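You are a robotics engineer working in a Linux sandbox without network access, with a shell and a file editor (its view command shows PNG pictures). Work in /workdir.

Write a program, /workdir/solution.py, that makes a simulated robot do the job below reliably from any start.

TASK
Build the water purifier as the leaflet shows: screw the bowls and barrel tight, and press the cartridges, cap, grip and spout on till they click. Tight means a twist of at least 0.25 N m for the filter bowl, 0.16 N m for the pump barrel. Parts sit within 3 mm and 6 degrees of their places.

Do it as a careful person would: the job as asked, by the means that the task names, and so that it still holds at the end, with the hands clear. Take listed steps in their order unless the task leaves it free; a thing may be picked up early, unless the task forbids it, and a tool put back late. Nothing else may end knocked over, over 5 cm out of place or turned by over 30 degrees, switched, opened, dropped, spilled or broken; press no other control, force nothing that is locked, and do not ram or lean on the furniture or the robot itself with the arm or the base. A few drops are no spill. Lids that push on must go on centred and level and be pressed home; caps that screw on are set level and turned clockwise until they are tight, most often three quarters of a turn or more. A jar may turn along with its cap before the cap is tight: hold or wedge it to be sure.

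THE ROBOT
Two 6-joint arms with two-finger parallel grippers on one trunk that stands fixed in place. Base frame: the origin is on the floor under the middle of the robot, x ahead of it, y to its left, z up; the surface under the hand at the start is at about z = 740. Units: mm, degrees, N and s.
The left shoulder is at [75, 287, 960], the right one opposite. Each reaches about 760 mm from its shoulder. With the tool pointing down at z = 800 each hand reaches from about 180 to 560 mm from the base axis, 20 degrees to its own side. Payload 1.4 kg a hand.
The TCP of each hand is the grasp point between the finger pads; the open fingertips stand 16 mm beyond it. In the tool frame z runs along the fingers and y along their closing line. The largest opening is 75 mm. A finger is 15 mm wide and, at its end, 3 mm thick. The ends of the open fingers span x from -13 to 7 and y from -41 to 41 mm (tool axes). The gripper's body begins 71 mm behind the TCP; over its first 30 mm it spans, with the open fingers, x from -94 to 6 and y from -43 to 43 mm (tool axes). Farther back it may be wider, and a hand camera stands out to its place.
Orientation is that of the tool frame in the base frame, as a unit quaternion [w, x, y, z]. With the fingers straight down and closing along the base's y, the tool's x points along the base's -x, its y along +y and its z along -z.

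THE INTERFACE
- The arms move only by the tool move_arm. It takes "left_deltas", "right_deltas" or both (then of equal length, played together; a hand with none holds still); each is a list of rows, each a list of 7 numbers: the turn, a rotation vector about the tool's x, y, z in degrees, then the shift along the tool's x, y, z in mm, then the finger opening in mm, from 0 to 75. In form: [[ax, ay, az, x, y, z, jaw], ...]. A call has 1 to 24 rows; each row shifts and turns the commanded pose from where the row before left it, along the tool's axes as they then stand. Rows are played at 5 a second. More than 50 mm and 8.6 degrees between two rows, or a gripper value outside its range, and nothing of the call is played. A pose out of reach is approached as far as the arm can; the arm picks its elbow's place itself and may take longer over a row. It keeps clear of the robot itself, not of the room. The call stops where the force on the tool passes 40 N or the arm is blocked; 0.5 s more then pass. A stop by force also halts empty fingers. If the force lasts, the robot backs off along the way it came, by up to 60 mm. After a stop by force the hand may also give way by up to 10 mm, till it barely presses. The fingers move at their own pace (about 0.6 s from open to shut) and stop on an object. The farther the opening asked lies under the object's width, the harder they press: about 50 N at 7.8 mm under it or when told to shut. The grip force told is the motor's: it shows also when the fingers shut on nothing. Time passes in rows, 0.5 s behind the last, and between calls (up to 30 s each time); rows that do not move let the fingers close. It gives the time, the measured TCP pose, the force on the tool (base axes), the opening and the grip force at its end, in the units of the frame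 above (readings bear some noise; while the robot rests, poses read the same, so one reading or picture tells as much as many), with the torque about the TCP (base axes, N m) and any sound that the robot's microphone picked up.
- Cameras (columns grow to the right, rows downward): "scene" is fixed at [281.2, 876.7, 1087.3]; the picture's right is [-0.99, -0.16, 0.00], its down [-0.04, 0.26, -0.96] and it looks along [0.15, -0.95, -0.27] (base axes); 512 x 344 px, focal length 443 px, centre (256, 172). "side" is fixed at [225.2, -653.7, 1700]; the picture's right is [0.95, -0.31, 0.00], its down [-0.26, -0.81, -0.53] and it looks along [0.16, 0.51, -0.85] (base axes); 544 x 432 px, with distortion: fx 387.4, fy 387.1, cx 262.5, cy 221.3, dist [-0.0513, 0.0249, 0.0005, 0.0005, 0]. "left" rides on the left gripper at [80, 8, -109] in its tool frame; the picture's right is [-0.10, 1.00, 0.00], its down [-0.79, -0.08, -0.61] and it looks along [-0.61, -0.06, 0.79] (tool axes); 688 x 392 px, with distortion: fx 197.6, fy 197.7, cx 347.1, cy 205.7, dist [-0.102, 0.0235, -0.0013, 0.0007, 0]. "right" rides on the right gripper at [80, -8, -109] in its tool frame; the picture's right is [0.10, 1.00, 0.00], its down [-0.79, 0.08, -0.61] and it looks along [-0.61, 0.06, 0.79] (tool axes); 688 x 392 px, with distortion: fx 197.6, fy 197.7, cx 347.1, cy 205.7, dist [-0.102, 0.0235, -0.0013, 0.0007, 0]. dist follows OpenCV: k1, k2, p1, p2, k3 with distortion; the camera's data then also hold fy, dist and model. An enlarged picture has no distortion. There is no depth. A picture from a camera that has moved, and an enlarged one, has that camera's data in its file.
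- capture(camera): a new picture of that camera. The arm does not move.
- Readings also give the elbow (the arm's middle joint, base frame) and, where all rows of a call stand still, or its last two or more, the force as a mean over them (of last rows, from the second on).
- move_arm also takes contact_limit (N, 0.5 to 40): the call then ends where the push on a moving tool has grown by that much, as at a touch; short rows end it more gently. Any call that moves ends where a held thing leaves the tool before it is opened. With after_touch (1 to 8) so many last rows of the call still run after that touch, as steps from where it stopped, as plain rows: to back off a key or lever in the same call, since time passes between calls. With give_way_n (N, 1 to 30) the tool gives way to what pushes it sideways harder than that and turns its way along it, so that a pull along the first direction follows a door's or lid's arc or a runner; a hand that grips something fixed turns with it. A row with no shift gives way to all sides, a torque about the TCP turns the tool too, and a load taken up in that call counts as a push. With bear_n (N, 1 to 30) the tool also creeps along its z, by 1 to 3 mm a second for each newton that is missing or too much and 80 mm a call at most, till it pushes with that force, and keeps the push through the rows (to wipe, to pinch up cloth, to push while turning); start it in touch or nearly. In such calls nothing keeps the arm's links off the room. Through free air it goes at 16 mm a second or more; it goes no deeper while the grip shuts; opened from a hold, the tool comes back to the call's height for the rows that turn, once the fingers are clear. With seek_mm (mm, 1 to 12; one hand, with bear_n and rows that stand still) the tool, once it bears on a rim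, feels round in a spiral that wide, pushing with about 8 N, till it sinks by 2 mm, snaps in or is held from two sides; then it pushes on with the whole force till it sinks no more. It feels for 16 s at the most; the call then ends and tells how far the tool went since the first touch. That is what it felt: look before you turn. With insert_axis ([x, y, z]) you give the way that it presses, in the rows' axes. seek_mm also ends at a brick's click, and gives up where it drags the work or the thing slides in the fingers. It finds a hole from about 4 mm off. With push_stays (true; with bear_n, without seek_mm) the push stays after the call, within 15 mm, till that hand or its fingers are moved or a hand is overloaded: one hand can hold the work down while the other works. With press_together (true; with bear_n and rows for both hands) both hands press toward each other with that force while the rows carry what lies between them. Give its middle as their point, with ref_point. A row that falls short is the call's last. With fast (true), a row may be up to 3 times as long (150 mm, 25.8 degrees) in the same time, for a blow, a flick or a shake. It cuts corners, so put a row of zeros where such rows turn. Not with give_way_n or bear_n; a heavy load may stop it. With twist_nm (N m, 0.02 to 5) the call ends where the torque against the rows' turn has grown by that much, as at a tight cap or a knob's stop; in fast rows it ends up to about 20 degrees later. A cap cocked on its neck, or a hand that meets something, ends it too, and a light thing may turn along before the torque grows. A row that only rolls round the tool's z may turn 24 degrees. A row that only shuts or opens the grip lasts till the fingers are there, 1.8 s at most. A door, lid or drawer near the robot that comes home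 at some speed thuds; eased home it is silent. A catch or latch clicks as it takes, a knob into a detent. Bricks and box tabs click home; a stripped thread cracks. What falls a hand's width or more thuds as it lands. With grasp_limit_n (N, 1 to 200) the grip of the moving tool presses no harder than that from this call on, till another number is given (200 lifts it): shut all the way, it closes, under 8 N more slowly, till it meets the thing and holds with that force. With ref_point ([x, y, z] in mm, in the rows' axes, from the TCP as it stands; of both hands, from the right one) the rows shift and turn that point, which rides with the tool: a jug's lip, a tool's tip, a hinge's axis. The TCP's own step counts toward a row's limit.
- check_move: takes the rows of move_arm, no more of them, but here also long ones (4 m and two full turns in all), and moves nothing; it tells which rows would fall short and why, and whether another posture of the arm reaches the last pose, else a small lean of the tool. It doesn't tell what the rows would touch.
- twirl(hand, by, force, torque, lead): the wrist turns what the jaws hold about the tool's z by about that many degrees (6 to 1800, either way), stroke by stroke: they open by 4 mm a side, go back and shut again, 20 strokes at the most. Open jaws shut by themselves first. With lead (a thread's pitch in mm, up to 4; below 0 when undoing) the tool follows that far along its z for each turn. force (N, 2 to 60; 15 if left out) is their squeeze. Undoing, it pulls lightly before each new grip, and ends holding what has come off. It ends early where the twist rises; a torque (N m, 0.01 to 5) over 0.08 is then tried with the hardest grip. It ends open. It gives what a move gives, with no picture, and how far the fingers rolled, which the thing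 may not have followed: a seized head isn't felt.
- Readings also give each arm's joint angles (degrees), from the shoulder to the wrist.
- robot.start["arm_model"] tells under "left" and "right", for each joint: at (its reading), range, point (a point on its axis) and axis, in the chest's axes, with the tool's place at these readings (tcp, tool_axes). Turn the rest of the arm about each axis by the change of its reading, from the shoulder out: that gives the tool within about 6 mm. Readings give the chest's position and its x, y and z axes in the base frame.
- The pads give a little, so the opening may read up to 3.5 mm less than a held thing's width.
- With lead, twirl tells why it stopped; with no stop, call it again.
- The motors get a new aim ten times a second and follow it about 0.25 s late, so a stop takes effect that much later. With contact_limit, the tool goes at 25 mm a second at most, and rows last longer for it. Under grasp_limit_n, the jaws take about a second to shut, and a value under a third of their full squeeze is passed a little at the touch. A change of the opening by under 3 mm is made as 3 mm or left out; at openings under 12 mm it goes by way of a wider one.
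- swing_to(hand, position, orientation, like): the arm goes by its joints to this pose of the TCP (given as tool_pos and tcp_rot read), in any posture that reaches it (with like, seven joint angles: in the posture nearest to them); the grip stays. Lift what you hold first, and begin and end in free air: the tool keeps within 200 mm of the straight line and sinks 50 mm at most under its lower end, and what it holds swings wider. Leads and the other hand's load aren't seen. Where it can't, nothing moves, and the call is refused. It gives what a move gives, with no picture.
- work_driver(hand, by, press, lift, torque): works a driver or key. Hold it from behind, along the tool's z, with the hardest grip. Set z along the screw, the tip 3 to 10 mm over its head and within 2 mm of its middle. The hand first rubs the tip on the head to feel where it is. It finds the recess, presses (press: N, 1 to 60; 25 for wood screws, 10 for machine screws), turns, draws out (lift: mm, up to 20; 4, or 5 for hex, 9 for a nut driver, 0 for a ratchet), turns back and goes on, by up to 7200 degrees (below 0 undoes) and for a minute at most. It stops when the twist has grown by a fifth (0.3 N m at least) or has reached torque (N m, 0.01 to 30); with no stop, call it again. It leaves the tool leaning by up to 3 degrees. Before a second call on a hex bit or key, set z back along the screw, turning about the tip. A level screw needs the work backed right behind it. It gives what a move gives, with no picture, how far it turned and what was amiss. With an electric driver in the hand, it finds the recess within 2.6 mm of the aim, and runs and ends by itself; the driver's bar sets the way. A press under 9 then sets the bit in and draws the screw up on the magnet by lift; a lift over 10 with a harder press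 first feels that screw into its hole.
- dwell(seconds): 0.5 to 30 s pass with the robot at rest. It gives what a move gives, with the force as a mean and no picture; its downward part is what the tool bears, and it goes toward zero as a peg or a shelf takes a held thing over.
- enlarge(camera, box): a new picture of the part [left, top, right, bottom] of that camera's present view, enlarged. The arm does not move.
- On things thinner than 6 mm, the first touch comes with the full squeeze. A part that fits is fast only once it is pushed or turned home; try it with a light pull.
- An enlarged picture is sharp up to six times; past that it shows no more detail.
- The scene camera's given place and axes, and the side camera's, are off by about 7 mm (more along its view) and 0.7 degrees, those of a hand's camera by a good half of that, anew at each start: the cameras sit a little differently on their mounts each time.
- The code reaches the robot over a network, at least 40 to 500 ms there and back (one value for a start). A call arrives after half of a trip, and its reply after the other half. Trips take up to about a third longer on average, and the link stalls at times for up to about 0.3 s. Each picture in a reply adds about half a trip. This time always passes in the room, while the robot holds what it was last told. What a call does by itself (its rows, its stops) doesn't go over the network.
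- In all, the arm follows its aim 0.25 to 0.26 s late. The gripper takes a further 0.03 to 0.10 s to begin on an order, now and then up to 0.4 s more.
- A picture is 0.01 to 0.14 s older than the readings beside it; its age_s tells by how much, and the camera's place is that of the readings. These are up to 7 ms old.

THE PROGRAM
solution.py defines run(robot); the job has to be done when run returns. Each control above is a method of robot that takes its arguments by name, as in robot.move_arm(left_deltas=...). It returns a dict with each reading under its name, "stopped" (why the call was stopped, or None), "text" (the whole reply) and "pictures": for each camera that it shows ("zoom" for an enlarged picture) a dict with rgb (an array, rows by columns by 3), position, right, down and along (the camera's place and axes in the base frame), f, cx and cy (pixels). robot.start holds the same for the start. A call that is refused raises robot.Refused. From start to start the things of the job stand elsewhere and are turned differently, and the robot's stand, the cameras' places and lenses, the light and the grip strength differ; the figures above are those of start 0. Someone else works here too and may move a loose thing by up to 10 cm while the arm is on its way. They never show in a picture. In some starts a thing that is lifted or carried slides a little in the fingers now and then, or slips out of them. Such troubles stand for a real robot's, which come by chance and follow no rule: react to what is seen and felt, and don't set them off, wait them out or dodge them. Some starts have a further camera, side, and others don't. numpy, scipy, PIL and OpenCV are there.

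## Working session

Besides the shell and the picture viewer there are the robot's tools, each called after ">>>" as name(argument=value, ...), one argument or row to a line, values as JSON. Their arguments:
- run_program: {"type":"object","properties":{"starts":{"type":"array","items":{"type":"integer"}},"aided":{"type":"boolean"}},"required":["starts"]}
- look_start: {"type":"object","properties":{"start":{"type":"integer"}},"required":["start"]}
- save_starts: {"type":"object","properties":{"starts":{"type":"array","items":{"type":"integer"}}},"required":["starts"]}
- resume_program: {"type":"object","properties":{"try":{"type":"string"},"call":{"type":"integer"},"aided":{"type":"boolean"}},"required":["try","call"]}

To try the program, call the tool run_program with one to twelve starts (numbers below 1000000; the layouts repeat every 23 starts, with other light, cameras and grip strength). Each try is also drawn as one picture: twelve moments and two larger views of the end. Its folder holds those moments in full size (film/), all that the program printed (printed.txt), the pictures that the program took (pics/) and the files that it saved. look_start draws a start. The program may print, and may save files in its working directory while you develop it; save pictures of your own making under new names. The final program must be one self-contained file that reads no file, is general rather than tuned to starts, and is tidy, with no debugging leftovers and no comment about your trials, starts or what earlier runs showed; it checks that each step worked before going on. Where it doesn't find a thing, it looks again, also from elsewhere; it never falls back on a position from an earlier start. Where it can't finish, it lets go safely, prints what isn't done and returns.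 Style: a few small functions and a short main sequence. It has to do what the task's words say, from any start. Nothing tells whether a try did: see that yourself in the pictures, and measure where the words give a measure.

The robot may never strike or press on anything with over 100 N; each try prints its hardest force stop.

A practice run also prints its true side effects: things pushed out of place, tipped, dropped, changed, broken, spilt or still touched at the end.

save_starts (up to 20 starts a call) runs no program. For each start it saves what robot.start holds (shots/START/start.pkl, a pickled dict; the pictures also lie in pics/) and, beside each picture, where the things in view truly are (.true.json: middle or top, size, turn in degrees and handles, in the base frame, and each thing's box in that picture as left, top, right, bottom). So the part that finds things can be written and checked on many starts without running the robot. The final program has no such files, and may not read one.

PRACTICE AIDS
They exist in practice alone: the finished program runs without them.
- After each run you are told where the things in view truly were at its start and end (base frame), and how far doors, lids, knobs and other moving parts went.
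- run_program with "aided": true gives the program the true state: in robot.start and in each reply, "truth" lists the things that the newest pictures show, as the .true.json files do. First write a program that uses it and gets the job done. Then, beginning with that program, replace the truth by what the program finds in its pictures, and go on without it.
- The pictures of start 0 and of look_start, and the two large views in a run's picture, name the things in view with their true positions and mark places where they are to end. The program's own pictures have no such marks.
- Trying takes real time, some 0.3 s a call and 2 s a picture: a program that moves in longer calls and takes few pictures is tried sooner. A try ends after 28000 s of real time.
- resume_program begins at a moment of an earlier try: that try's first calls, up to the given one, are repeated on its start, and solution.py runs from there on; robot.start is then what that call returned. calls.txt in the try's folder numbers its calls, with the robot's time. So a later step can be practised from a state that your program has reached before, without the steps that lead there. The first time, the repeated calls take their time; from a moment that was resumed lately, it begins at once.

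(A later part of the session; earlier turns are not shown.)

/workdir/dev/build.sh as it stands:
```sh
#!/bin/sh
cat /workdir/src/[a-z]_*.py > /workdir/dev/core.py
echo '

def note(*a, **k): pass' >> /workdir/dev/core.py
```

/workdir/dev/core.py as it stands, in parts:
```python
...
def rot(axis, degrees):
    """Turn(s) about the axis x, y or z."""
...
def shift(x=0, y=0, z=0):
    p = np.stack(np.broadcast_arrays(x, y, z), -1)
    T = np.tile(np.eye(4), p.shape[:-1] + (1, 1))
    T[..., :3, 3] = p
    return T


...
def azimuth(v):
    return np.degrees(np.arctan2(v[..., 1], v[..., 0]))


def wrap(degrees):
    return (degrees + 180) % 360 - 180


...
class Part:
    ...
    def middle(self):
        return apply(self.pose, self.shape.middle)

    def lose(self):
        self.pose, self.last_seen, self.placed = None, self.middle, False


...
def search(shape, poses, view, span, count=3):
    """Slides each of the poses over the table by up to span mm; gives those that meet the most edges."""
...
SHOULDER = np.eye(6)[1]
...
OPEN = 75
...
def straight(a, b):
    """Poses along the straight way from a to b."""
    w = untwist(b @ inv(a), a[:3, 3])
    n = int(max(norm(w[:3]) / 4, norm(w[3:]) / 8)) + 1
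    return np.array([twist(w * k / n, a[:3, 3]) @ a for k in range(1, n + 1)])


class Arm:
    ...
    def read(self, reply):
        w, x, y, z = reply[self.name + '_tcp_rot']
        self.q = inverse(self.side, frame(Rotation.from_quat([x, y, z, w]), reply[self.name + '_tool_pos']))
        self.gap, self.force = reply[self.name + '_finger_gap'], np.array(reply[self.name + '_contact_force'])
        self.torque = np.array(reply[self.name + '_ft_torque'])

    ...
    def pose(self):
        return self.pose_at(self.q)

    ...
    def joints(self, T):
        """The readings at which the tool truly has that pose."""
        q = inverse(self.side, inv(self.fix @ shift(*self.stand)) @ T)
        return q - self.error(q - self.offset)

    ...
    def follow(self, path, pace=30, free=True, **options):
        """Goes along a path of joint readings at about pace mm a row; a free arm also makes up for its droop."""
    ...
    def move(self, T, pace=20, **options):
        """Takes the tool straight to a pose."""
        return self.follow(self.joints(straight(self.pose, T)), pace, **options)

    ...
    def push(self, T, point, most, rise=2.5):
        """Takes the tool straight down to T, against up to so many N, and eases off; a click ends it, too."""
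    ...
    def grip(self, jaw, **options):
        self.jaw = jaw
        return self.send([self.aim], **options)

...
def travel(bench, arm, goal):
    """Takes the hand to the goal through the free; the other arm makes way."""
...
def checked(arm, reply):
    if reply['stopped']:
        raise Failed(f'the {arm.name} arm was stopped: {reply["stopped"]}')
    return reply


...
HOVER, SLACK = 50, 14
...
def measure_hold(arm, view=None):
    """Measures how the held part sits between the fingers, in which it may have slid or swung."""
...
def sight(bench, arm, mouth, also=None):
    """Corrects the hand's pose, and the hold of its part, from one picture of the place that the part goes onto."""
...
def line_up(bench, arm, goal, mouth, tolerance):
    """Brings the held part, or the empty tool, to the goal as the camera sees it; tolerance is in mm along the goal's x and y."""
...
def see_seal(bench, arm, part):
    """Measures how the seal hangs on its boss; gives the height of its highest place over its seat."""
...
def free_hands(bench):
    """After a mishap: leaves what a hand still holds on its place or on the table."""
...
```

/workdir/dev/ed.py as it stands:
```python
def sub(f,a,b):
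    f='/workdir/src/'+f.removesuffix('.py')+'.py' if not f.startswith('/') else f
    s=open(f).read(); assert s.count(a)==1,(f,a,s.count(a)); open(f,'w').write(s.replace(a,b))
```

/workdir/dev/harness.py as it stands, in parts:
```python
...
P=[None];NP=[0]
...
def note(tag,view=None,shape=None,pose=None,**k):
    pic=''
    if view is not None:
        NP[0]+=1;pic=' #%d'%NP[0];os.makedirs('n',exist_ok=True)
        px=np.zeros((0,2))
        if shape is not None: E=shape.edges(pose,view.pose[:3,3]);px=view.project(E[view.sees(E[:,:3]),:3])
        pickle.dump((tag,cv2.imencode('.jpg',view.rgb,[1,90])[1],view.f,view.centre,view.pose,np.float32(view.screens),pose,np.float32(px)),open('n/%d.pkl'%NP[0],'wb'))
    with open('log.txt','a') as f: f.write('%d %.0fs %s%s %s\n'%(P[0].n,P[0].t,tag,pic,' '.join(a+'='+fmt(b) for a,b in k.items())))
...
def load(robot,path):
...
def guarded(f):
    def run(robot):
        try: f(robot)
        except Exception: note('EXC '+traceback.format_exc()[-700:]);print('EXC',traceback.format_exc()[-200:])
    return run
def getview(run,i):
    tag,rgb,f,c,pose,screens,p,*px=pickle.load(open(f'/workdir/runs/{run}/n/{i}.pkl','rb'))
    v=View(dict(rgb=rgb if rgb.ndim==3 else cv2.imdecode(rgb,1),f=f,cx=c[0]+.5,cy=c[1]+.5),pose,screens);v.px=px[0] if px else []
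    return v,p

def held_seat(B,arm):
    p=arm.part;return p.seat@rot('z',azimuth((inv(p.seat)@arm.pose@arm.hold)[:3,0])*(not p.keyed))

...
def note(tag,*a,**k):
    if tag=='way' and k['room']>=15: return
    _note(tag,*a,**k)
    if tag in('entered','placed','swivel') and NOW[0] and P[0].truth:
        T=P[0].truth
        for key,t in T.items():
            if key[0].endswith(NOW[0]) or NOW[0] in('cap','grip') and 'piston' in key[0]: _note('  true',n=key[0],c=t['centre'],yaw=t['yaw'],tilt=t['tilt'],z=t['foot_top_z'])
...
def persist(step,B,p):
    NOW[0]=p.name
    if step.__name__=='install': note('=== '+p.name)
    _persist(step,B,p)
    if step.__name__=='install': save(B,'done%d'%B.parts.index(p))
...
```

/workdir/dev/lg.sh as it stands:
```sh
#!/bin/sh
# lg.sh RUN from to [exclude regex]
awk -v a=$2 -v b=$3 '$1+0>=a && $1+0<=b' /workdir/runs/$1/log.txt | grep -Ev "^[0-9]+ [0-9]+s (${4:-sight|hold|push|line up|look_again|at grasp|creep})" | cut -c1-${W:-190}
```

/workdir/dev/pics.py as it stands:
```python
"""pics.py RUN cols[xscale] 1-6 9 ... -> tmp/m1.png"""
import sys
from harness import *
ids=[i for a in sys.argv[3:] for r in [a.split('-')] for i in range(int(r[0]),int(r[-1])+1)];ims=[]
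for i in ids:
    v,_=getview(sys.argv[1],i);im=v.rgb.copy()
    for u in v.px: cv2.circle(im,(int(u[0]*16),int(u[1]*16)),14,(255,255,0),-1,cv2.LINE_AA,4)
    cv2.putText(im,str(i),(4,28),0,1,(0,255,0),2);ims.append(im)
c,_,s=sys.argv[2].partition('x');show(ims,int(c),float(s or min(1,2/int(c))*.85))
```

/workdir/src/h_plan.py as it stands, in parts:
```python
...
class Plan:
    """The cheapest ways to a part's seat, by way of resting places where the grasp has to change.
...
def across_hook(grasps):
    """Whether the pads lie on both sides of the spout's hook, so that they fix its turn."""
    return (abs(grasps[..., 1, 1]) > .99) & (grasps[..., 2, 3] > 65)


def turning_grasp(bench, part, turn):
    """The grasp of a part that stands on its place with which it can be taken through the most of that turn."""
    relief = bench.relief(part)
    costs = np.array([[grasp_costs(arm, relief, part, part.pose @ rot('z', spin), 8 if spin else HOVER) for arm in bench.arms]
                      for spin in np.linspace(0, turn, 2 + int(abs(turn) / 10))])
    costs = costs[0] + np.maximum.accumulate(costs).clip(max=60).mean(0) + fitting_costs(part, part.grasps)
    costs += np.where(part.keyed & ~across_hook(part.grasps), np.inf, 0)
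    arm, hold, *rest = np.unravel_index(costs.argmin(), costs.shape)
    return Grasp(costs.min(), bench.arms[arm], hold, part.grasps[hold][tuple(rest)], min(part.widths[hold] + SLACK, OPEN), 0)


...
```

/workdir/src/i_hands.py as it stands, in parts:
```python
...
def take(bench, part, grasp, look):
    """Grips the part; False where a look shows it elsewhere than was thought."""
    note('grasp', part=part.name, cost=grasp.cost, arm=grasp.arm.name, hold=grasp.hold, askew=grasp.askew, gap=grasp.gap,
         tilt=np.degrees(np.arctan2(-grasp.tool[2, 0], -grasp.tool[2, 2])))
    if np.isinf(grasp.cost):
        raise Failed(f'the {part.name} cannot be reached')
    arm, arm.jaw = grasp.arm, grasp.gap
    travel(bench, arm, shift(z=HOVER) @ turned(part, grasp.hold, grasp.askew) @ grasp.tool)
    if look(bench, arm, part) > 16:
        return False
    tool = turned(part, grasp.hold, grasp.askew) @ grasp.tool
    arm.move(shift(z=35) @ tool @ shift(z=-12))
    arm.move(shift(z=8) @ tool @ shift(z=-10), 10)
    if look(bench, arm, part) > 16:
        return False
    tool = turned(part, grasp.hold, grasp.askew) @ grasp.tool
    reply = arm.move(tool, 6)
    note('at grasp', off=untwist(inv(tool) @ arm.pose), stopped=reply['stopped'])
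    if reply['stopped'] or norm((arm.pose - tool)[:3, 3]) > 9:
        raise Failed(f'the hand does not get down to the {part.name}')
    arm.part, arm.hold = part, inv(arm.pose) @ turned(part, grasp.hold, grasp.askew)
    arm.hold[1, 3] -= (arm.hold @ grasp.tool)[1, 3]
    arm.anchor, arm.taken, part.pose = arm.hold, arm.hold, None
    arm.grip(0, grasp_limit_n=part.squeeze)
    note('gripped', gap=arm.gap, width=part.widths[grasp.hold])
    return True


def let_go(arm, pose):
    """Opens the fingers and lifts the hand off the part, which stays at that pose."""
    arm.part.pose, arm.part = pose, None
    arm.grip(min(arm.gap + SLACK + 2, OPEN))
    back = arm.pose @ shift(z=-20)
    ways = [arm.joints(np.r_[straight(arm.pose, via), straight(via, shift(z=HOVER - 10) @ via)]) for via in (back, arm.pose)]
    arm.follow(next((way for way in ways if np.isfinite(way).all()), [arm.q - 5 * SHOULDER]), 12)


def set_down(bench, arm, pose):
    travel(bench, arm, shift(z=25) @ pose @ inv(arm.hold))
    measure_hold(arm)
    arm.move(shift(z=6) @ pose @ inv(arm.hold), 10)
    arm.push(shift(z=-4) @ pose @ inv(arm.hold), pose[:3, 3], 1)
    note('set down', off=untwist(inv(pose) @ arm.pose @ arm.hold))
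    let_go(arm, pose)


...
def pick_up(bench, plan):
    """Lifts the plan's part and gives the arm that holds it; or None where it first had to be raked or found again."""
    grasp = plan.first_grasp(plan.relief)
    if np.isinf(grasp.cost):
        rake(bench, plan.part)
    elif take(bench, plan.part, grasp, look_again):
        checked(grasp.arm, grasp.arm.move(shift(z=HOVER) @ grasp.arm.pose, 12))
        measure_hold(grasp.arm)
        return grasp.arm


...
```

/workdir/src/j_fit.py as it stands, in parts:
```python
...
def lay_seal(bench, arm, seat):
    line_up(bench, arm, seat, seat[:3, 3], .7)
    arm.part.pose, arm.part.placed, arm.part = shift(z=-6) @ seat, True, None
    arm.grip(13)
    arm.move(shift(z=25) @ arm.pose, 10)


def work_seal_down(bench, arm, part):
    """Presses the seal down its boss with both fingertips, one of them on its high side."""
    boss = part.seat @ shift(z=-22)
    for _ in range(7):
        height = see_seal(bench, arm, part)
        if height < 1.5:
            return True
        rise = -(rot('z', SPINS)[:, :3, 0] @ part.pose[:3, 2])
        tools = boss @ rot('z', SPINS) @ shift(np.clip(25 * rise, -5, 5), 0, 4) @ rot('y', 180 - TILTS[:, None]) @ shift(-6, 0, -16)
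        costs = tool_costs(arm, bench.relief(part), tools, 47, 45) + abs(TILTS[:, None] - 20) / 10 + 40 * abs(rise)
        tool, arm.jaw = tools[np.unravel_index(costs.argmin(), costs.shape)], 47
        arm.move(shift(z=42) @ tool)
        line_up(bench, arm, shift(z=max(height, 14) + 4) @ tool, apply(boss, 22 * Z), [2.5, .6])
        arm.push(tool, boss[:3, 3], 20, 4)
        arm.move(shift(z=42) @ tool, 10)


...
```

```bash
cd /workdir; grep -E " seal #" runs/044_start25/log.txt | tail -n +6 | cut -c1-100 | head -20; cd dev; python3 pics.py 044_start25 3 26 29 31 33 37 $(grep -E " seal #" ../runs/044_start25/log.txt | sed 's/.*#//; s/ .*//' | tail -n 7 | head -4)
```

```text
207 380s seal #44 met=0.35 at=[0.9 -1.0 11.3] tilt=21.30 az=-45.57
210 391s seal #46 met=0.36 at=[-0.5 -0.9 15.6] tilt=16.43 az=-48.54
213 400s seal #48 met=0.87 at=[1.2 -1.6 13.3] tilt=25.67 az=-53.14
214 400s seal #50 met=0.87 at=[1.2 -1.7 13.3] tilt=25.73 az=-53.05
238 434s seal #56 met=0.28 at=[0.7 -0.8 11.4] tilt=20.10 az=-28.82
241 444s seal #58 met=0.95 at=[1.7 -1.0 13.0] tilt=24.94 az=-33.74
242 444s seal #60 met=0.34 at=[-0.5 -0.5 10.7] tilt=14.18 az=155.12
244 448s seal #62 met=0.33 at=[-0.1 -0.0 13.8] tilt=19.40 az=-34.14
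247 458s seal #64 met=0.87 at=[1.4 -1.0 13.4] tilt=25.61 az=-33.40
248 458s seal #66 met=0.87 at=[1.4 -1.0 13.3] tilt=25.60 az=-33.38
270 489s seal #70 met=0.84 at=[1.7 -0.6 12.9] tilt=25.36 az=-33.30
294 518s seal #76 met=0.83 at=[1.6 -0.6 12.9] tilt=25.42 az=-33.76
318 548s seal #82 met=0.27 at=[0.6 1.1 7.9] tilt=4.80 az=-84.14
321 559s seal #84 met=0.26 at=[-0.0 -0.0 1.5] tilt=6.08 az=150.58
324 569s seal #86 met=0.27 at=[-0.1 -0.6 1.4] tilt=5.21 az=168.85
417 761s seal #88 met=0.30 at=[-0.2 0.4 11.8] tilt=9.81 az=150.23
420 770s seal #90 met=0.28 at=[0.1 -0.6 10.9] tilt=13.51 az=-137.66
```

View /workdir/tmp/m1.png

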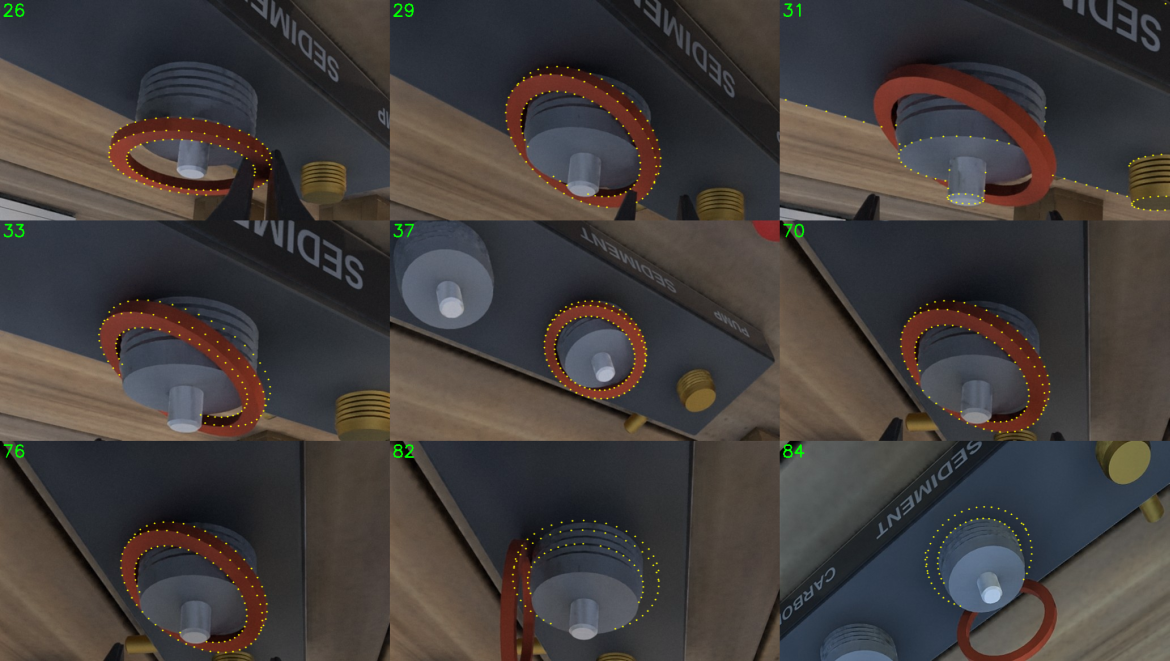

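```bash
cd /workdir; cat > tmp/e1.py <<'E'
import sys; sys.path.insert(0,'/workdir/dev')
from ed import sub
sub('j_fit',"for tilt in (0, 7, 14) for z in range(tilt // 2, 17, 3) for way in range(0, 360, 60 if tilt else 360)]",
 "for tilt in (0, 7, 14, 25) for z in range(tilt // 2, 20 - tilt // 4, 3) for way in range(0, 360, 840 // (tilt + 2))]")
E
python3 tmp/e1.py; sh dev/build.sh; cat >> dev/harness.py <<'E'
def wake(robot,ck,n,side=None,part=None,pic=None):
    B=load(robot,ck);P[0].n=n
    for a in B.arms: a.read(robot.start);a.aim=a.q;a.lead=np.zeros(6);a.jaw=a.gap
    if pic:
        a=B.arms[side];a.part=B.parts[part];a.part.pose=None;a.hold=a.anchor=a.taken=getview(ck.split('/')[0],pic)[1];a.jaw=0
    return B
E
cat > solution.py <<'E'
import sys; sys.path.insert(0,'/workdir/dev')
from harness import *
def f(robot):
    B=wake(robot,'044_start25/ready',156,1,0,26);arm=B.arms[1];part=arm.part
    sight(B,arm,part.seat[:3,3]);seat=core.held_seat(arm)
    for k in range(4):
        if k: line_up(B,arm,seat,seat[:3,3],.7)
        tool=arm.pose;part.pose,arm.part=seat,None
        if k<2: arm.grip(13)
        else: arm.grip(24,grasp_limit_n=200)
        arm.jaw=15;arm.move(shift(z=25)@arm.pose,10)
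        h=see_seal(B,arm,part);note('H',h=h)
        if h<18.5: return
        tool=shift(*(part.pose-seat)[:2,3]*2,-3)@tool
        line_up(B,arm,shift(z=9)@tool,seat[:3,3],1.5)
        arm.push(tool,seat[:3,3],1)
        arm.part=part;arm.hold=arm.anchor=arm.taken;part.pose=None
        arm.grip(0,grasp_limit_n=20);note('gap',gap=arm.gap)
        arm.move(shift(z=20)@arm.pose,10);measure_hold(arm)
run=guarded(f)
E
grep -E "^15[5-9] " runs/044_start25/calls.txt
```

```text
155 299.3 s enlarge
156 302.0 s move_arm
157 302.2 s enlarge
158 304.4 s move_arm
159 306.0 s move_arm
```

>>> resume_program(
  try="044_start25",
  call=156,
)

```text
start 25: the program ran to its end; ended at 338 s after 22 calls; force stops 0; side effects: none; picture: runs/045_start25/film.png
truly, at the start (base frame, mm): bowl seal middle [500.0, -288.0, 752.0], turned -90.0 degrees; bowl seal middle [500.0, -372.0, 752.0], turned -90.0 degrees; pump piston middle [610.0, 210.0, 806.0], turned -90.0 degrees; sediment cartridge middle [611.0, -280.0, 756.0], turned -104.0 degrees; carbon cartridge middle [423.0, -98.0, 756.0], turned -29.0 degrees; filter bowl middle [640.0, -72.0, 767.0], turned -82.0 degrees; filter bowl middle [425.0, -472.0, 767.0], turned -46.0 degrees; pump barrel middle [451.0, 238.0, 756.0], turned 45.0 degrees; barrel cap middle [389.0, 0.0, 747.0], turned -22.0 degrees; pump grip middle [722.0, 67.0, 755.0], turned 97.0 degrees; purifier spout middle [592.0, 306.0, 747.0], turned -20.0 degrees
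truly, at the end (base frame, mm): bowl seal middle [560.0, -5.0, 784.0], turned -56.0 degrees; bowl seal middle [500.0, -372.0, 752.0], turned -90.0 degrees; pump piston middle [610.0, 210.0, 806.0], turned -90.0 degrees; sediment cartridge middle [611.0, -280.0, 756.0], turned -104.0 degrees; carbon cartridge middle [423.0, -98.0, 756.0], turned -29.0 degrees; filter bowl middle [338.0, -176.0, 767.0], turned -176.0 degrees; filter bowl middle [425.0, -472.0, 767.0], turned -46.0 degrees; pump barrel middle [451.0, 238.0, 756.0], turned 45.0 degrees; barrel cap middle [389.0, 0.0, 747.0], turned -22.0 degrees; pump grip middle [455.0, 36.0, 755.0], turned 138.0 degrees; purifier spout middle [592.0, 306.0, 747.0], turned -20.0 degrees; leaflet middle [922.0, -128.0, 873.0], turned -93.0 degrees
EXC ^^^^^^^^^^^^^^^^^^^^^^^^^^^^^^^^^^^^^^^^^^
  File "/workdir/dev/core.py", line 571, in follow
    raise Failed(f'the {self.name} arm cannot reach there')
core.Failed: the right arm cannot reach there
```

```bash
cd /workdir; grep -Ev " (push|sight) " runs/045*/log.txt | cut -c1-130 | head -50
```

```text
157 0s hold #1 met=0.89 off=[-0.0 -0.1 0.0 0.0 -0.0 -0.1] slid=[-0.0 -0.1 0.0 0.0 -0.0 -0.1]
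160 311s seal #4 met=0.89 at=[0.7 -1.4 13.4] tilt=23.64 az=-79.93
160 311s H h=21.00
162 315s line up off=[0.5 -1.3 0.2 2.0 1.1 14.5]
164 318s line up off=[0.1 0.1 0.1 0.3 -0.4 1.8]
171 326s gap gap=3.60
173 327s hold #7 met=0.40 off=[-1.3 -8.7 0.7 5.6 -0.8 10.3] slid=[-1.3 -8.7 0.7 7.5 -1.1 9.7]
175 332s hold #8 met=0.91 off=[-3.2 -2.9 1.3 0.0 0.9 -3.4] slid=[-4.3 -11.7 2.3 7.8 -1.1 5.1]
175 332s line up off=[4.9 -1.0 -0.1 1.0 1.7 19.1]
177 337s hold #10 met=0.93 off=[-0.2 0.0 0.1 0.1 0.0 -0.3] slid=[-4.5 -11.6 2.3 7.9 -1.1 4.8]
177 337s line up off=[0.4 0.1 -0.0 0.2 0.4 1.7]
178 338s EXC Traceback (most recent call last):
  File "/workdir/dev/harness.py", line 52, in run
    try: f(robot)
         ~^^^^^^^
  File "solution.py", line 11, in f
    arm.jaw=15;arm.move(shift(z=25)@arm.pose,10)
               ~~~~~~~~^^^^^^^^^^^^^^^^^^^^^^^^^
  File "/workdir/dev/core.py", line 590, in move
    return self.follow(self.joints(straight(self.pose, T)), pace, **options)
           ~~~~~~~~~~~^^^^^^^^^^^^^^^^^^^^^^^^^^^^^^^^^^^^^^^^^^^^^^^^^^^^^^
  File "/workdir/dev/core.py", line 571, in follow
    raise Failed(f'the {self.name} arm cannot reach there')
core.Failed: the right arm cannot reach there
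 
```

```bash
cd /workdir; cat > solution.py <<'E'
import sys; sys.path.insert(0,'/workdir/dev')
from harness import *
def f(robot):
    B=wake(robot,'044_start25/ready',156,1,0,26);arm=B.arms[1];part=arm.part
    sight(B,arm,part.seat[:3,3]);seat=core.held_seat(arm);note('q',q=arm.q,seat=azimuth(seat[:3,0]),grasp=inv(arm.hold)[:3,3])
    part.pose,arm.part=seat,None
    arm.grip(23,grasp_limit_n=200)
    note('H',h=see_seal(B,arm,part))
    arm.move(shift(z=25)@arm.pose,10)
    note('H',h=see_seal(B,arm,part))
run=guarded(f)
E
```

```text
(no output)
```

>>> resume_program(
  try="044_start25",
  call=156,
)

```text
start 25: the program ran to its end; ended at 312 s after 5 calls; force stops 0; side effects: none; picture: runs/046_start25/film.png
truly, at the start (base frame, mm): bowl seal middle [500.0, -288.0, 752.0], turned -90.0 degrees; bowl seal middle [500.0, -372.0, 752.0], turned -90.0 degrees; pump piston middle [610.0, 210.0, 806.0], turned -90.0 degrees; sediment cartridge middle [611.0, -280.0, 756.0], turned -104.0 degrees; carbon cartridge middle [423.0, -98.0, 756.0], turned -29.0 degrees; filter bowl middle [640.0, -72.0, 767.0], turned -82.0 degrees; filter bowl middle [425.0, -472.0, 767.0], turned -46.0 degrees; pump barrel middle [451.0, 238.0, 756.0], turned 45.0 degrees; barrel cap middle [389.0, 0.0, 747.0], turned -22.0 degrees; pump grip middle [722.0, 67.0, 755.0], turned 97.0 degrees; purifier spout middle [592.0, 306.0, 747.0], turned -20.0 degrees
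truly, at the end (base frame, mm): bowl seal middle [560.0, -7.0, 779.0], turned -48.0 degrees; pump piston middle [610.0, 210.0, 806.0], turned -90.0 degrees; sediment cartridge middle [611.0, -280.0, 756.0], turned -104.0 degrees; carbon cartridge middle [423.0, -98.0, 756.0], turned -29.0 degrees; filter bowl middle [338.0, -176.0, 767.0], turned -176.0 degrees; filter bowl middle [425.0, -472.0, 767.0], turned -46.0 degrees; pump barrel middle [451.0, 238.0, 756.0], turned 45.0 degrees; barrel cap middle [389.0, 0.0, 747.0], turned -22.0 degrees; pump grip middle [455.0, 36.0, 755.0], turned 138.0 degrees; purifier spout middle [592.0, 306.0, 747.0], turned -20.0 degrees; leaflet middle [922.0, -128.0, 873.0], turned -93.0 degrees
```

```bash
cd /workdir; grep -Ev " (push|sight) " runs/046*/log.txt | cut -c1-130 | head -20
```

```text
157 0s hold #1 met=0.90 off=[-0.0 -0.1 0.0 0.0 -0.0 -0.1] slid=[-0.0 -0.1 0.0 0.0 -0.0 -0.1]
157 0s q q=[31.0 55.6 67.7 23.4 -8.2 -11.5] seat=44.87 grasp=[-6.7 23.0 12.6]
159 309s seal #4 met=0.87 at=[0.6 -1.3 13.0] tilt=23.26 az=-84.70
159 309s H h=20.63
161 312s seal #6 met=0.89 at=[0.6 -1.5 12.8] tilt=23.39 az=-85.11
161 312s H h=20.50
```

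```bash
cd /workdir/dev; cat > t2.py <<'E'
from harness import *
import glob,re,sys
for f in sorted(glob.glob(f'/workdir/runs/{sys.argv[1]}_*/log.txt')):
    run=f.split('/')[-2];hold=None
    for l in open(f):
        if m:=re.search(r'grasp part=seal.*arm=(\w+) hold=(\d).*tilt=(\S+)',l): arm,hold,tilt=m[1],int(m[2]),m[3]
        if m:=re.search(r'line up off=\[(.*)\]',l): off=np.array(m[1].split(),float)
        if m:=re.search(r'hold #.*slid=\[(.*)\]',l): slid=m[1]
        if (m:=re.search(r' seal #(\d+) .*at=\[(.*)\] tilt=(\S+) az=(\S+)',l)) and hold is not None:
            try: v,_=getview(run,m[1]);g=azimuth(v.pose[:3,0]*(1 if hold else -1))+(6 if arm=='left' else -6)
            except Exception: g=np.nan
            o=rot('z',-g)[:3,:3]
            print(run,arm[0],hold,tilt,'grip az %4.0f high-grip %4.0f'%(g,wrap(float(m[4])+180-g)),'tilt',m[3],'h %.1f'%(float(m[2].split()[2])-2+24*np.sin(np.radians(float(m[3])))),'off(out,side,z)',o@off[3:],'rot',(o@off[:3])[:2]);hold=None
E
python3 t2.py '04[24]'
```

```text
042_start0 r 1 25.00 grip az  nan high-grip  nan tilt 1.54 h 15.2 off(out,side,z) [nan nan 0.3] rot [nan nan]
042_start0 r 0 25.00 grip az  nan high-grip  nan tilt 10.75 h 16.9 off(out,side,z) [nan nan  0.] rot [nan nan]
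042_start2 r 1 35.00 grip az  133 high-grip  -14 tilt 1.09 h 16.4 off(out,side,z) [ 0.58 -0.69  1.3 ] rot [-0.14 -0.  ]
042_start7 r 0 25.00 grip az  -77 high-grip   76 tilt 14.24 h 17.4 off(out,side,z) [-0.85 -0.11  0.7 ] rot [0.24 0.15]
042_start7 r 0 25.00 grip az  -86 high-grip   37 tilt 0.37 h 16.0 off(out,side,z) [-0.81 -0.04  1.4 ] rot [ 0.09 -0.21]
042_start8 r 1 25.00 grip az  nan high-grip  nan tilt 0.13 h 14.4 off(out,side,z) [ nan  nan -0.1] rot [nan nan]
042_start8 r 0 25.00 grip az  nan high-grip  nan tilt 10.84 h 17.6 off(out,side,z) [nan nan 1.8] rot [nan nan]
044_start25 r 1 35.00 grip az  134 high-grip  -36 tilt 24.17 h 20.9 off(out,side,z) [-0.06 -0.64  1.1 ] rot [-0.22  0.21]
044_start27 l 1 35.00 grip az   43 high-grip -133 tilt 0.64 h 13.5 off(out,side,z) [ 0.09 -0.49 -0.2 ] rot [ 0.36 -0.06]
044_start27 r 0 25.00 grip az  -68 high-grip  126 tilt 7.45 h 17.0 off(out,side,z) [ 0.31  0.52 -1.9 ] rot [-0.04 -0.09]
```

```bash
cd /workdir/dev; python3 pics.py 044_start25 2x1.1 26 27; grep -E "^1(4[5-9]|5[0-9]|60) .*sight" ../runs/044_start25/log.txt | cut -c1-90
```

```text
145 286s sight #15 met=0.67 off=[0.2 0.2 -0.2 1.8 -0.9 0.9]
147 288s sight #17 met=0.64 off=[-0.0 0.0 -0.1 -0.4 0.1 0.0]
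149 291s sight #19 met=0.68 off=[0.1 -0.1 0.0 -0.1 -0.4 0.1]
151 294s sight #21 met=0.66 off=[0.1 -0.1 0.1 0.1 0.4 0.3]
153 296s sight #23 met=0.62 off=[-0.2 0.2 -0.2 -0.2 -0.4 -0.1]
155 299s sight #25 met=0.70 off=[0.1 -0.2 0.2 0.0 0.0 -0.4]
157 302s sight #27 met=0.65 off=[0.1 -0.0 0.1 0.1 -0.2 -0.0]
160 306s sight #28 met=0.80 off=[-0.0 -0.1 -0.1 0.3 -0.1 1.1]
```

View /workdir/tmp/m1.png

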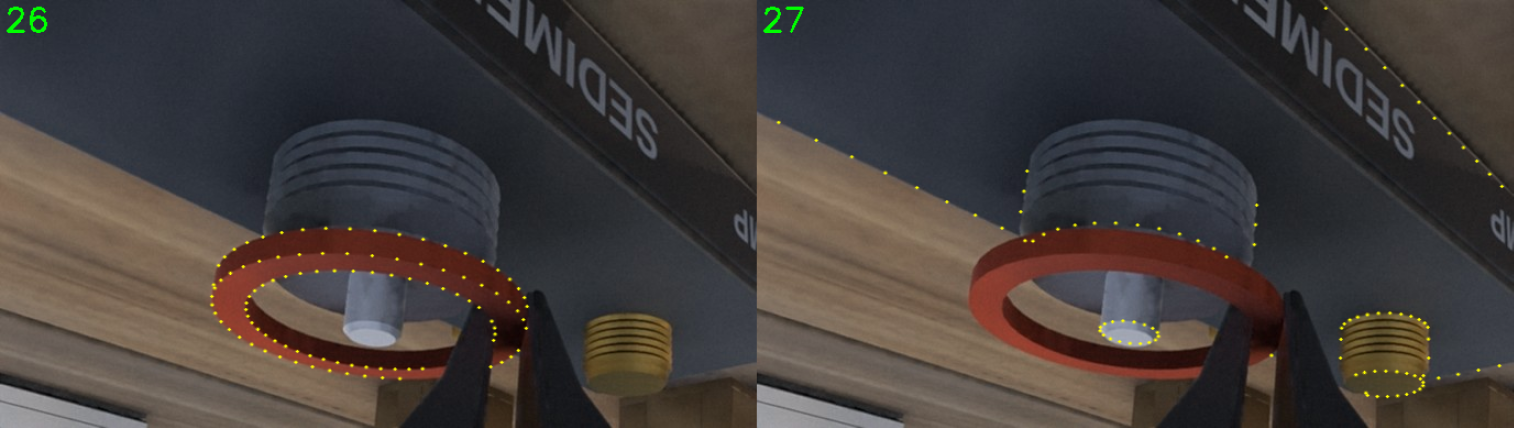

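```bash
cd /workdir; cat > tmp/e1.py <<'E'
import sys; sys.path.insert(0,'/workdir/dev')
from ed import sub
sub('h_plan',"""    costs += np.where(part.keyed & ~across_hook(part.grasps), np.inf, 0)
""","""    costs += extra + np.where(part.keyed & ~across_hook(part.grasps), np.inf, 0)
""")
sub('h_plan',"def turning_grasp(bench, part, turn):","def turning_grasp(bench, part, turn, extra=0):")
sub('j_fit',"def work_seal_down(",'''def unhook_seal(bench, part):
    """Takes a seal that hangs on the top of its boss by its high side, which sets it level, and lays it anew; gives the arm."""
    def look(bench, arm, part):
        sight(bench, arm, part.middle)
        return 0

    part.pose = part.seat @ rot('z', azimuth(-part.pose[:3, 2])) @ shift(-2)
    grasp = turning_grasp(bench, part, 0, np.where(part.grasps[..., 0, 3] > 15, 60 * abs(part.grasps[..., 1, 1]), np.inf))
    part.pose = shift(z=-3) @ part.pose
    take(bench, part, grasp, look)
    part.placed = False
    lift(grasp.arm)
    lay_seal(bench, grasp.arm, held_seat(grasp.arm))
    return grasp.arm


def work_seal_down(''')
sub('j_fit',"""            return True
        rise =""","""            return True
        if height > 18.5:
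            arm = unhook_seal(bench, part)
            continue
        rise =""")
sub('j_fit',"""        arm.move(shift(z=42) @ tool)
""","""        travel(bench, arm, shift(z=42) @ tool)
""")
sub('i_hands',"""        checked(grasp.arm, grasp.arm.move(shift(z=HOVER) @ grasp.arm.pose, 12))
        measure_hold(grasp.arm)
""","""        lift(grasp.arm)
""")
s=open('/workdir/src/i_hands.py').read();a=s.index('def let_go');b=s.index('def set_down')
s=s[:a]+'''def rise(arm, back):
    """Draws the hand back along the fingers and up; just up, or up by the shoulder, where the reach is too short."""
    ways = [arm.joints(np.r_[straight(arm.pose, via), straight(via, shift(z=HOVER - back / 2) @ via)])
            for via in (arm.pose @ shift(z=-back), arm.pose)]
    return arm.follow(next((way for way in ways if np.isfinite(way).all()), [arm.q - 5 * SHOULDER]), 12)


def lift(arm):
    checked(arm, rise(arm, 0))
    measure_hold(arm)


def let_go(arm, pose):
    """Opens the fingers and lifts the hand off the part, which stays at that pose."""
    arm.part.pose, arm.part = pose, None
    arm.grip(min(arm.gap + SLACK + 2, OPEN))
    rise(arm, 20)


'''+s[b:]
open('/workdir/src/i_hands.py','w').write(s)
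E
python3 tmp/e1.py; sed -i 's/\brise = -(rot/slope = -(rot/; s/25 \* rise/25 * slope/; s/40 \* abs(rise)/40 * abs(slope)/' src/j_fit.py; sh dev/build.sh; cat > solution.py <<'E'
import sys; sys.path.insert(0,'/workdir/dev')
from harness import *
def f(robot):
    B=wake(robot,'044_start25/ready',156,1,0,26);arm=B.arms[1];part=arm.part
    for p in B.parts[4:]:
        if p.name in('bowl','grip') and p.middle[0]>50: p.pose=shift(*(((338,-176) if p.name=='bowl' else (455,36))+arm.stand[:2]))@p.rests[0]
    part.pose,part.placed,arm.part=part.seat,True,None
    arm.grip(13);arm.move(shift(z=25)@arm.pose,10)
    persist(install,B,part)
    part=B.parts[1];plan=Plan(B,part);arm=pick_up(B,plan);free_hands(B);note('down');part.pose is None or part.lose()
    persist(install,B,part)
run=guarded(f)
E
```

```text
(no output)
```

>>> resume_program(
  try="044_start25",
  call=156,
)

```text
start 25: the program ran to its end; ended at 1937 s after 696 calls; force stops 0; side effects: none; picture: runs/047_start25/film.png
truly, at the start (base frame, mm): bowl seal middle [500.0, -288.0, 752.0], turned -90.0 degrees; bowl seal middle [500.0, -372.0, 752.0], turned -90.0 degrees; pump piston middle [610.0, 210.0, 806.0], turned -90.0 degrees; sediment cartridge middle [611.0, -280.0, 756.0], turned -104.0 degrees; carbon cartridge middle [423.0, -98.0, 756.0], turned -29.0 degrees; filter bowl middle [640.0, -72.0, 767.0], turned -82.0 degrees; filter bowl middle [425.0, -472.0, 767.0], turned -46.0 degrees; pump barrel middle [451.0, 238.0, 756.0], turned 45.0 degrees; barrel cap middle [389.0, 0.0, 747.0], turned -22.0 degrees; pump grip middle [722.0, 67.0, 755.0], turned 97.0 degrees; purifier spout middle [592.0, 306.0, 747.0], turned -20.0 degrees
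truly, at the end (base frame, mm): bowl seal middle [551.0, -4.0, 781.0], turned -58.0 degrees; bowl seal middle [500.0, -372.0, 752.0], turned -90.0 degrees; pump piston middle [610.0, 210.0, 806.0], turned -90.0 degrees; sediment cartridge middle [611.0, -280.0, 756.0], turned -104.0 degrees; carbon cartridge middle [423.0, -98.0, 756.0], turned -29.0 degrees; filter bowl middle [338.0, -176.0, 767.0], turned -176.0 degrees; filter bowl middle [425.0, -472.0, 767.0], turned -46.0 degrees; pump barrel middle [451.0, 238.0, 756.0], turned 45.0 degrees; barrel cap middle [389.0, 0.0, 747.0], turned -22.0 degrees; pump grip middle [455.0, 36.0, 755.0], turned 138.0 degrees; purifier spout middle [592.0, 306.0, 747.0], turned -20.0 degrees
Trying again: the seal slipped out of the fingers.
Trying again: the seal is not on its boss.
Trying again: not to be found: seal.
Trying again: not to be found: seal.
Trying again: not to be found: seal.
Trying again: not to be found: seal.
Trying again: not to be found: seal.
Trying again: not to be found: seal.
Trying again: not to be found: seal.
Trying again: not to be found: seal.
EXC t
    _persist(step,B,p)
    ~~~~~~~~^^^^^^^^^^
  File "/workdir/dev/core.py", line 1638, in persist
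    raise Failed(f'the {part.name} could not be fitted')
core.Failed: the seal could not be fitted
```

```bash
cd /workdir; grep -Ev " (push|sight|line up) " runs/047*/log.txt | awk '!/ hold #/ || !h {print} {h=/ hold #/}' | cut -c1-130 | head -50
```

```text
158 311s === seal 
159 311s seal #2 met=0.87 at=[0.6 -1.5 13.5] tilt=24.42 az=-91.32
159 311s grasp part=seal cost=12.18 arm=left hold=1 askew=0 gap=19.40 tilt=35.00
166 327s at grasp off=[-0.1 0.2 -0.1 0.6 0.4 -3.5] stopped=None
167 329s gripped gap=5.60 width=5.40
169 331s hold #5 met=0.24 off=[0.0 -2.7 -0.0 -1.0 0.1 -0.3] slid=[0.0 -2.7 -0.0 -0.1 0.1 -0.3]
175 350s ! stopped=stopped in row 10 (left hand): the held thing left the tool; the commanded pose is now the measured one sound=[
175 350s RETRY why=the seal slipped out of the fingers
178 354s seal #11 met=0.59 at=[-4.3 0.4 9.5] tilt=27.17 az=168.92
179 354s seal #13 met=0.88 at=[-7.3 1.1 13.5] tilt=30.49 az=169.31
179 354s RETRY why=the seal is not on its boss
181 358s seal #15 met=0.33 at=[-1.0 -1.1 10.2] tilt=15.50 az=117.46
184 367s seal #17 met=0.29 at=[-1.0 0.7 14.1] tilt=7.31 az=-113.92
262 550s RETRY why=not to be found: seal
264 554s seal #19 met=0.40 at=[-1.5 -1.1 9.4] tilt=18.26 az=139.25
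267 564s seal #21 met=0.32 at=[-1.2 2.3 9.6] tilt=13.65 az=-151.63
347 747s RETRY why=not to be found: seal
349 752s seal #23 met=0.38 at=[-1.1 -1.2 8.1] tilt=20.34 az=113.46
352 762s seal #25 met=0.32 at=[-1.0 1.5 15.9] tilt=6.14 az=27.72
432 945s RETRY why=not to be found: seal
434 950s seal #27 met=0.37 at=[-1.1 -1.7 7.7] tilt=19.05 az=110.43
437 960s seal #29 met=0.30 at=[0.3 0.8 14.2] tilt=13.22 az=-29.18
516 1142s RETRY why=not to be found: seal
518 1147s seal #31 met=0.45 at=[-1.2 0.2 10.8] tilt=14.65 az=169.82
521 1156s seal #33 met=0.32 at=[-2.3 0.8 12.2] tilt=17.43 az=-136.39
601 1341s RETRY why=not to be found: seal
603 1346s seal #35 met=0.92 at=[-7.4 1.0 13.6] tilt=29.96 az=168.53
606 1355s seal #37 met=0.29 at=[-1.0 0.3 14.1] tilt=8.47 az=-96.39
685 1540s RETRY why=not to be found: seal
687 1544s seal #39 met=0.38 at=[-1.2 -2.4 9.4] tilt=15.13 az=147.87
690 1554s seal #41 met=0.36 at=[-1.7 2.4 11.3] tilt=14.62 az=-172.37
769 1739s RETRY why=not to be found: seal
771 1744s seal #43 met=0.34 at=[-0.7 -0.3 14.1] tilt=8.54 az=113.90
774 1753s seal #45 met=0.29 at=[-1.9 -0.3 13.2] tilt=16.44 az=-131.81
852 1937s RETRY why=not to be found: seal
852 1937s EXC Traceback (most recent call last):
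  File "/workdir/dev/harness.py", line 52, in run
    try: f(robot)
         ~^^^^^^^
  File "solution.py", line 9, in f
    persist(install,B,part)
    ~~~~~~~^^^^^^^^^^^^^^^^
  File "/workdir/dev/harness.py", line 81, in persist
    _persist(step,B,p)
    ~~~~~~~~^^^^^^^^^^
  File "/workdir/dev/core.py", line 1638, in persist
    raise Failed(f'the {part.name} could not be fitted')
core.Failed: the seal could not be fitted
 
```

```bash
cd /workdir/dev; python3 pics.py 047_start25 3 4-6 8 13 35; W=150 sh lg.sh 047_start25 169 175 sight
```

```text
169 331s hold #5 met=0.24 off=[0.0 -2.7 -0.0 -1.0 0.1 -0.3] slid=[0.0 -2.7 -0.0 -0.1 0.1 -0.3]
171 335s hold #6 met=0.57 off=[0.7 30.7 -0.8 15.2 -0.0 8.7] slid=[0.7 28.0 -0.8 6.3 0.4 11.5]
171 335s line up off=[0.2 29.3 0.8 -7.5 2.1 -2.8]
174 345s hold #8 met=0.47 off=[0.3 7.4 -0.6 13.7 0.1 3.1] slid=[1.0 35.4 -1.4 18.5 0.6 16.1]
174 345s line up off=[0.1 8.0 -0.2 -3.3 -0.3 -16.8]
175 350s ! stopped=stopped in row 10 (left hand): the held thing left the tool; the commanded pose is now the measured one sound=['stopped in row 10 (
175 350s RETRY why=the seal slipped out of the fingers
```

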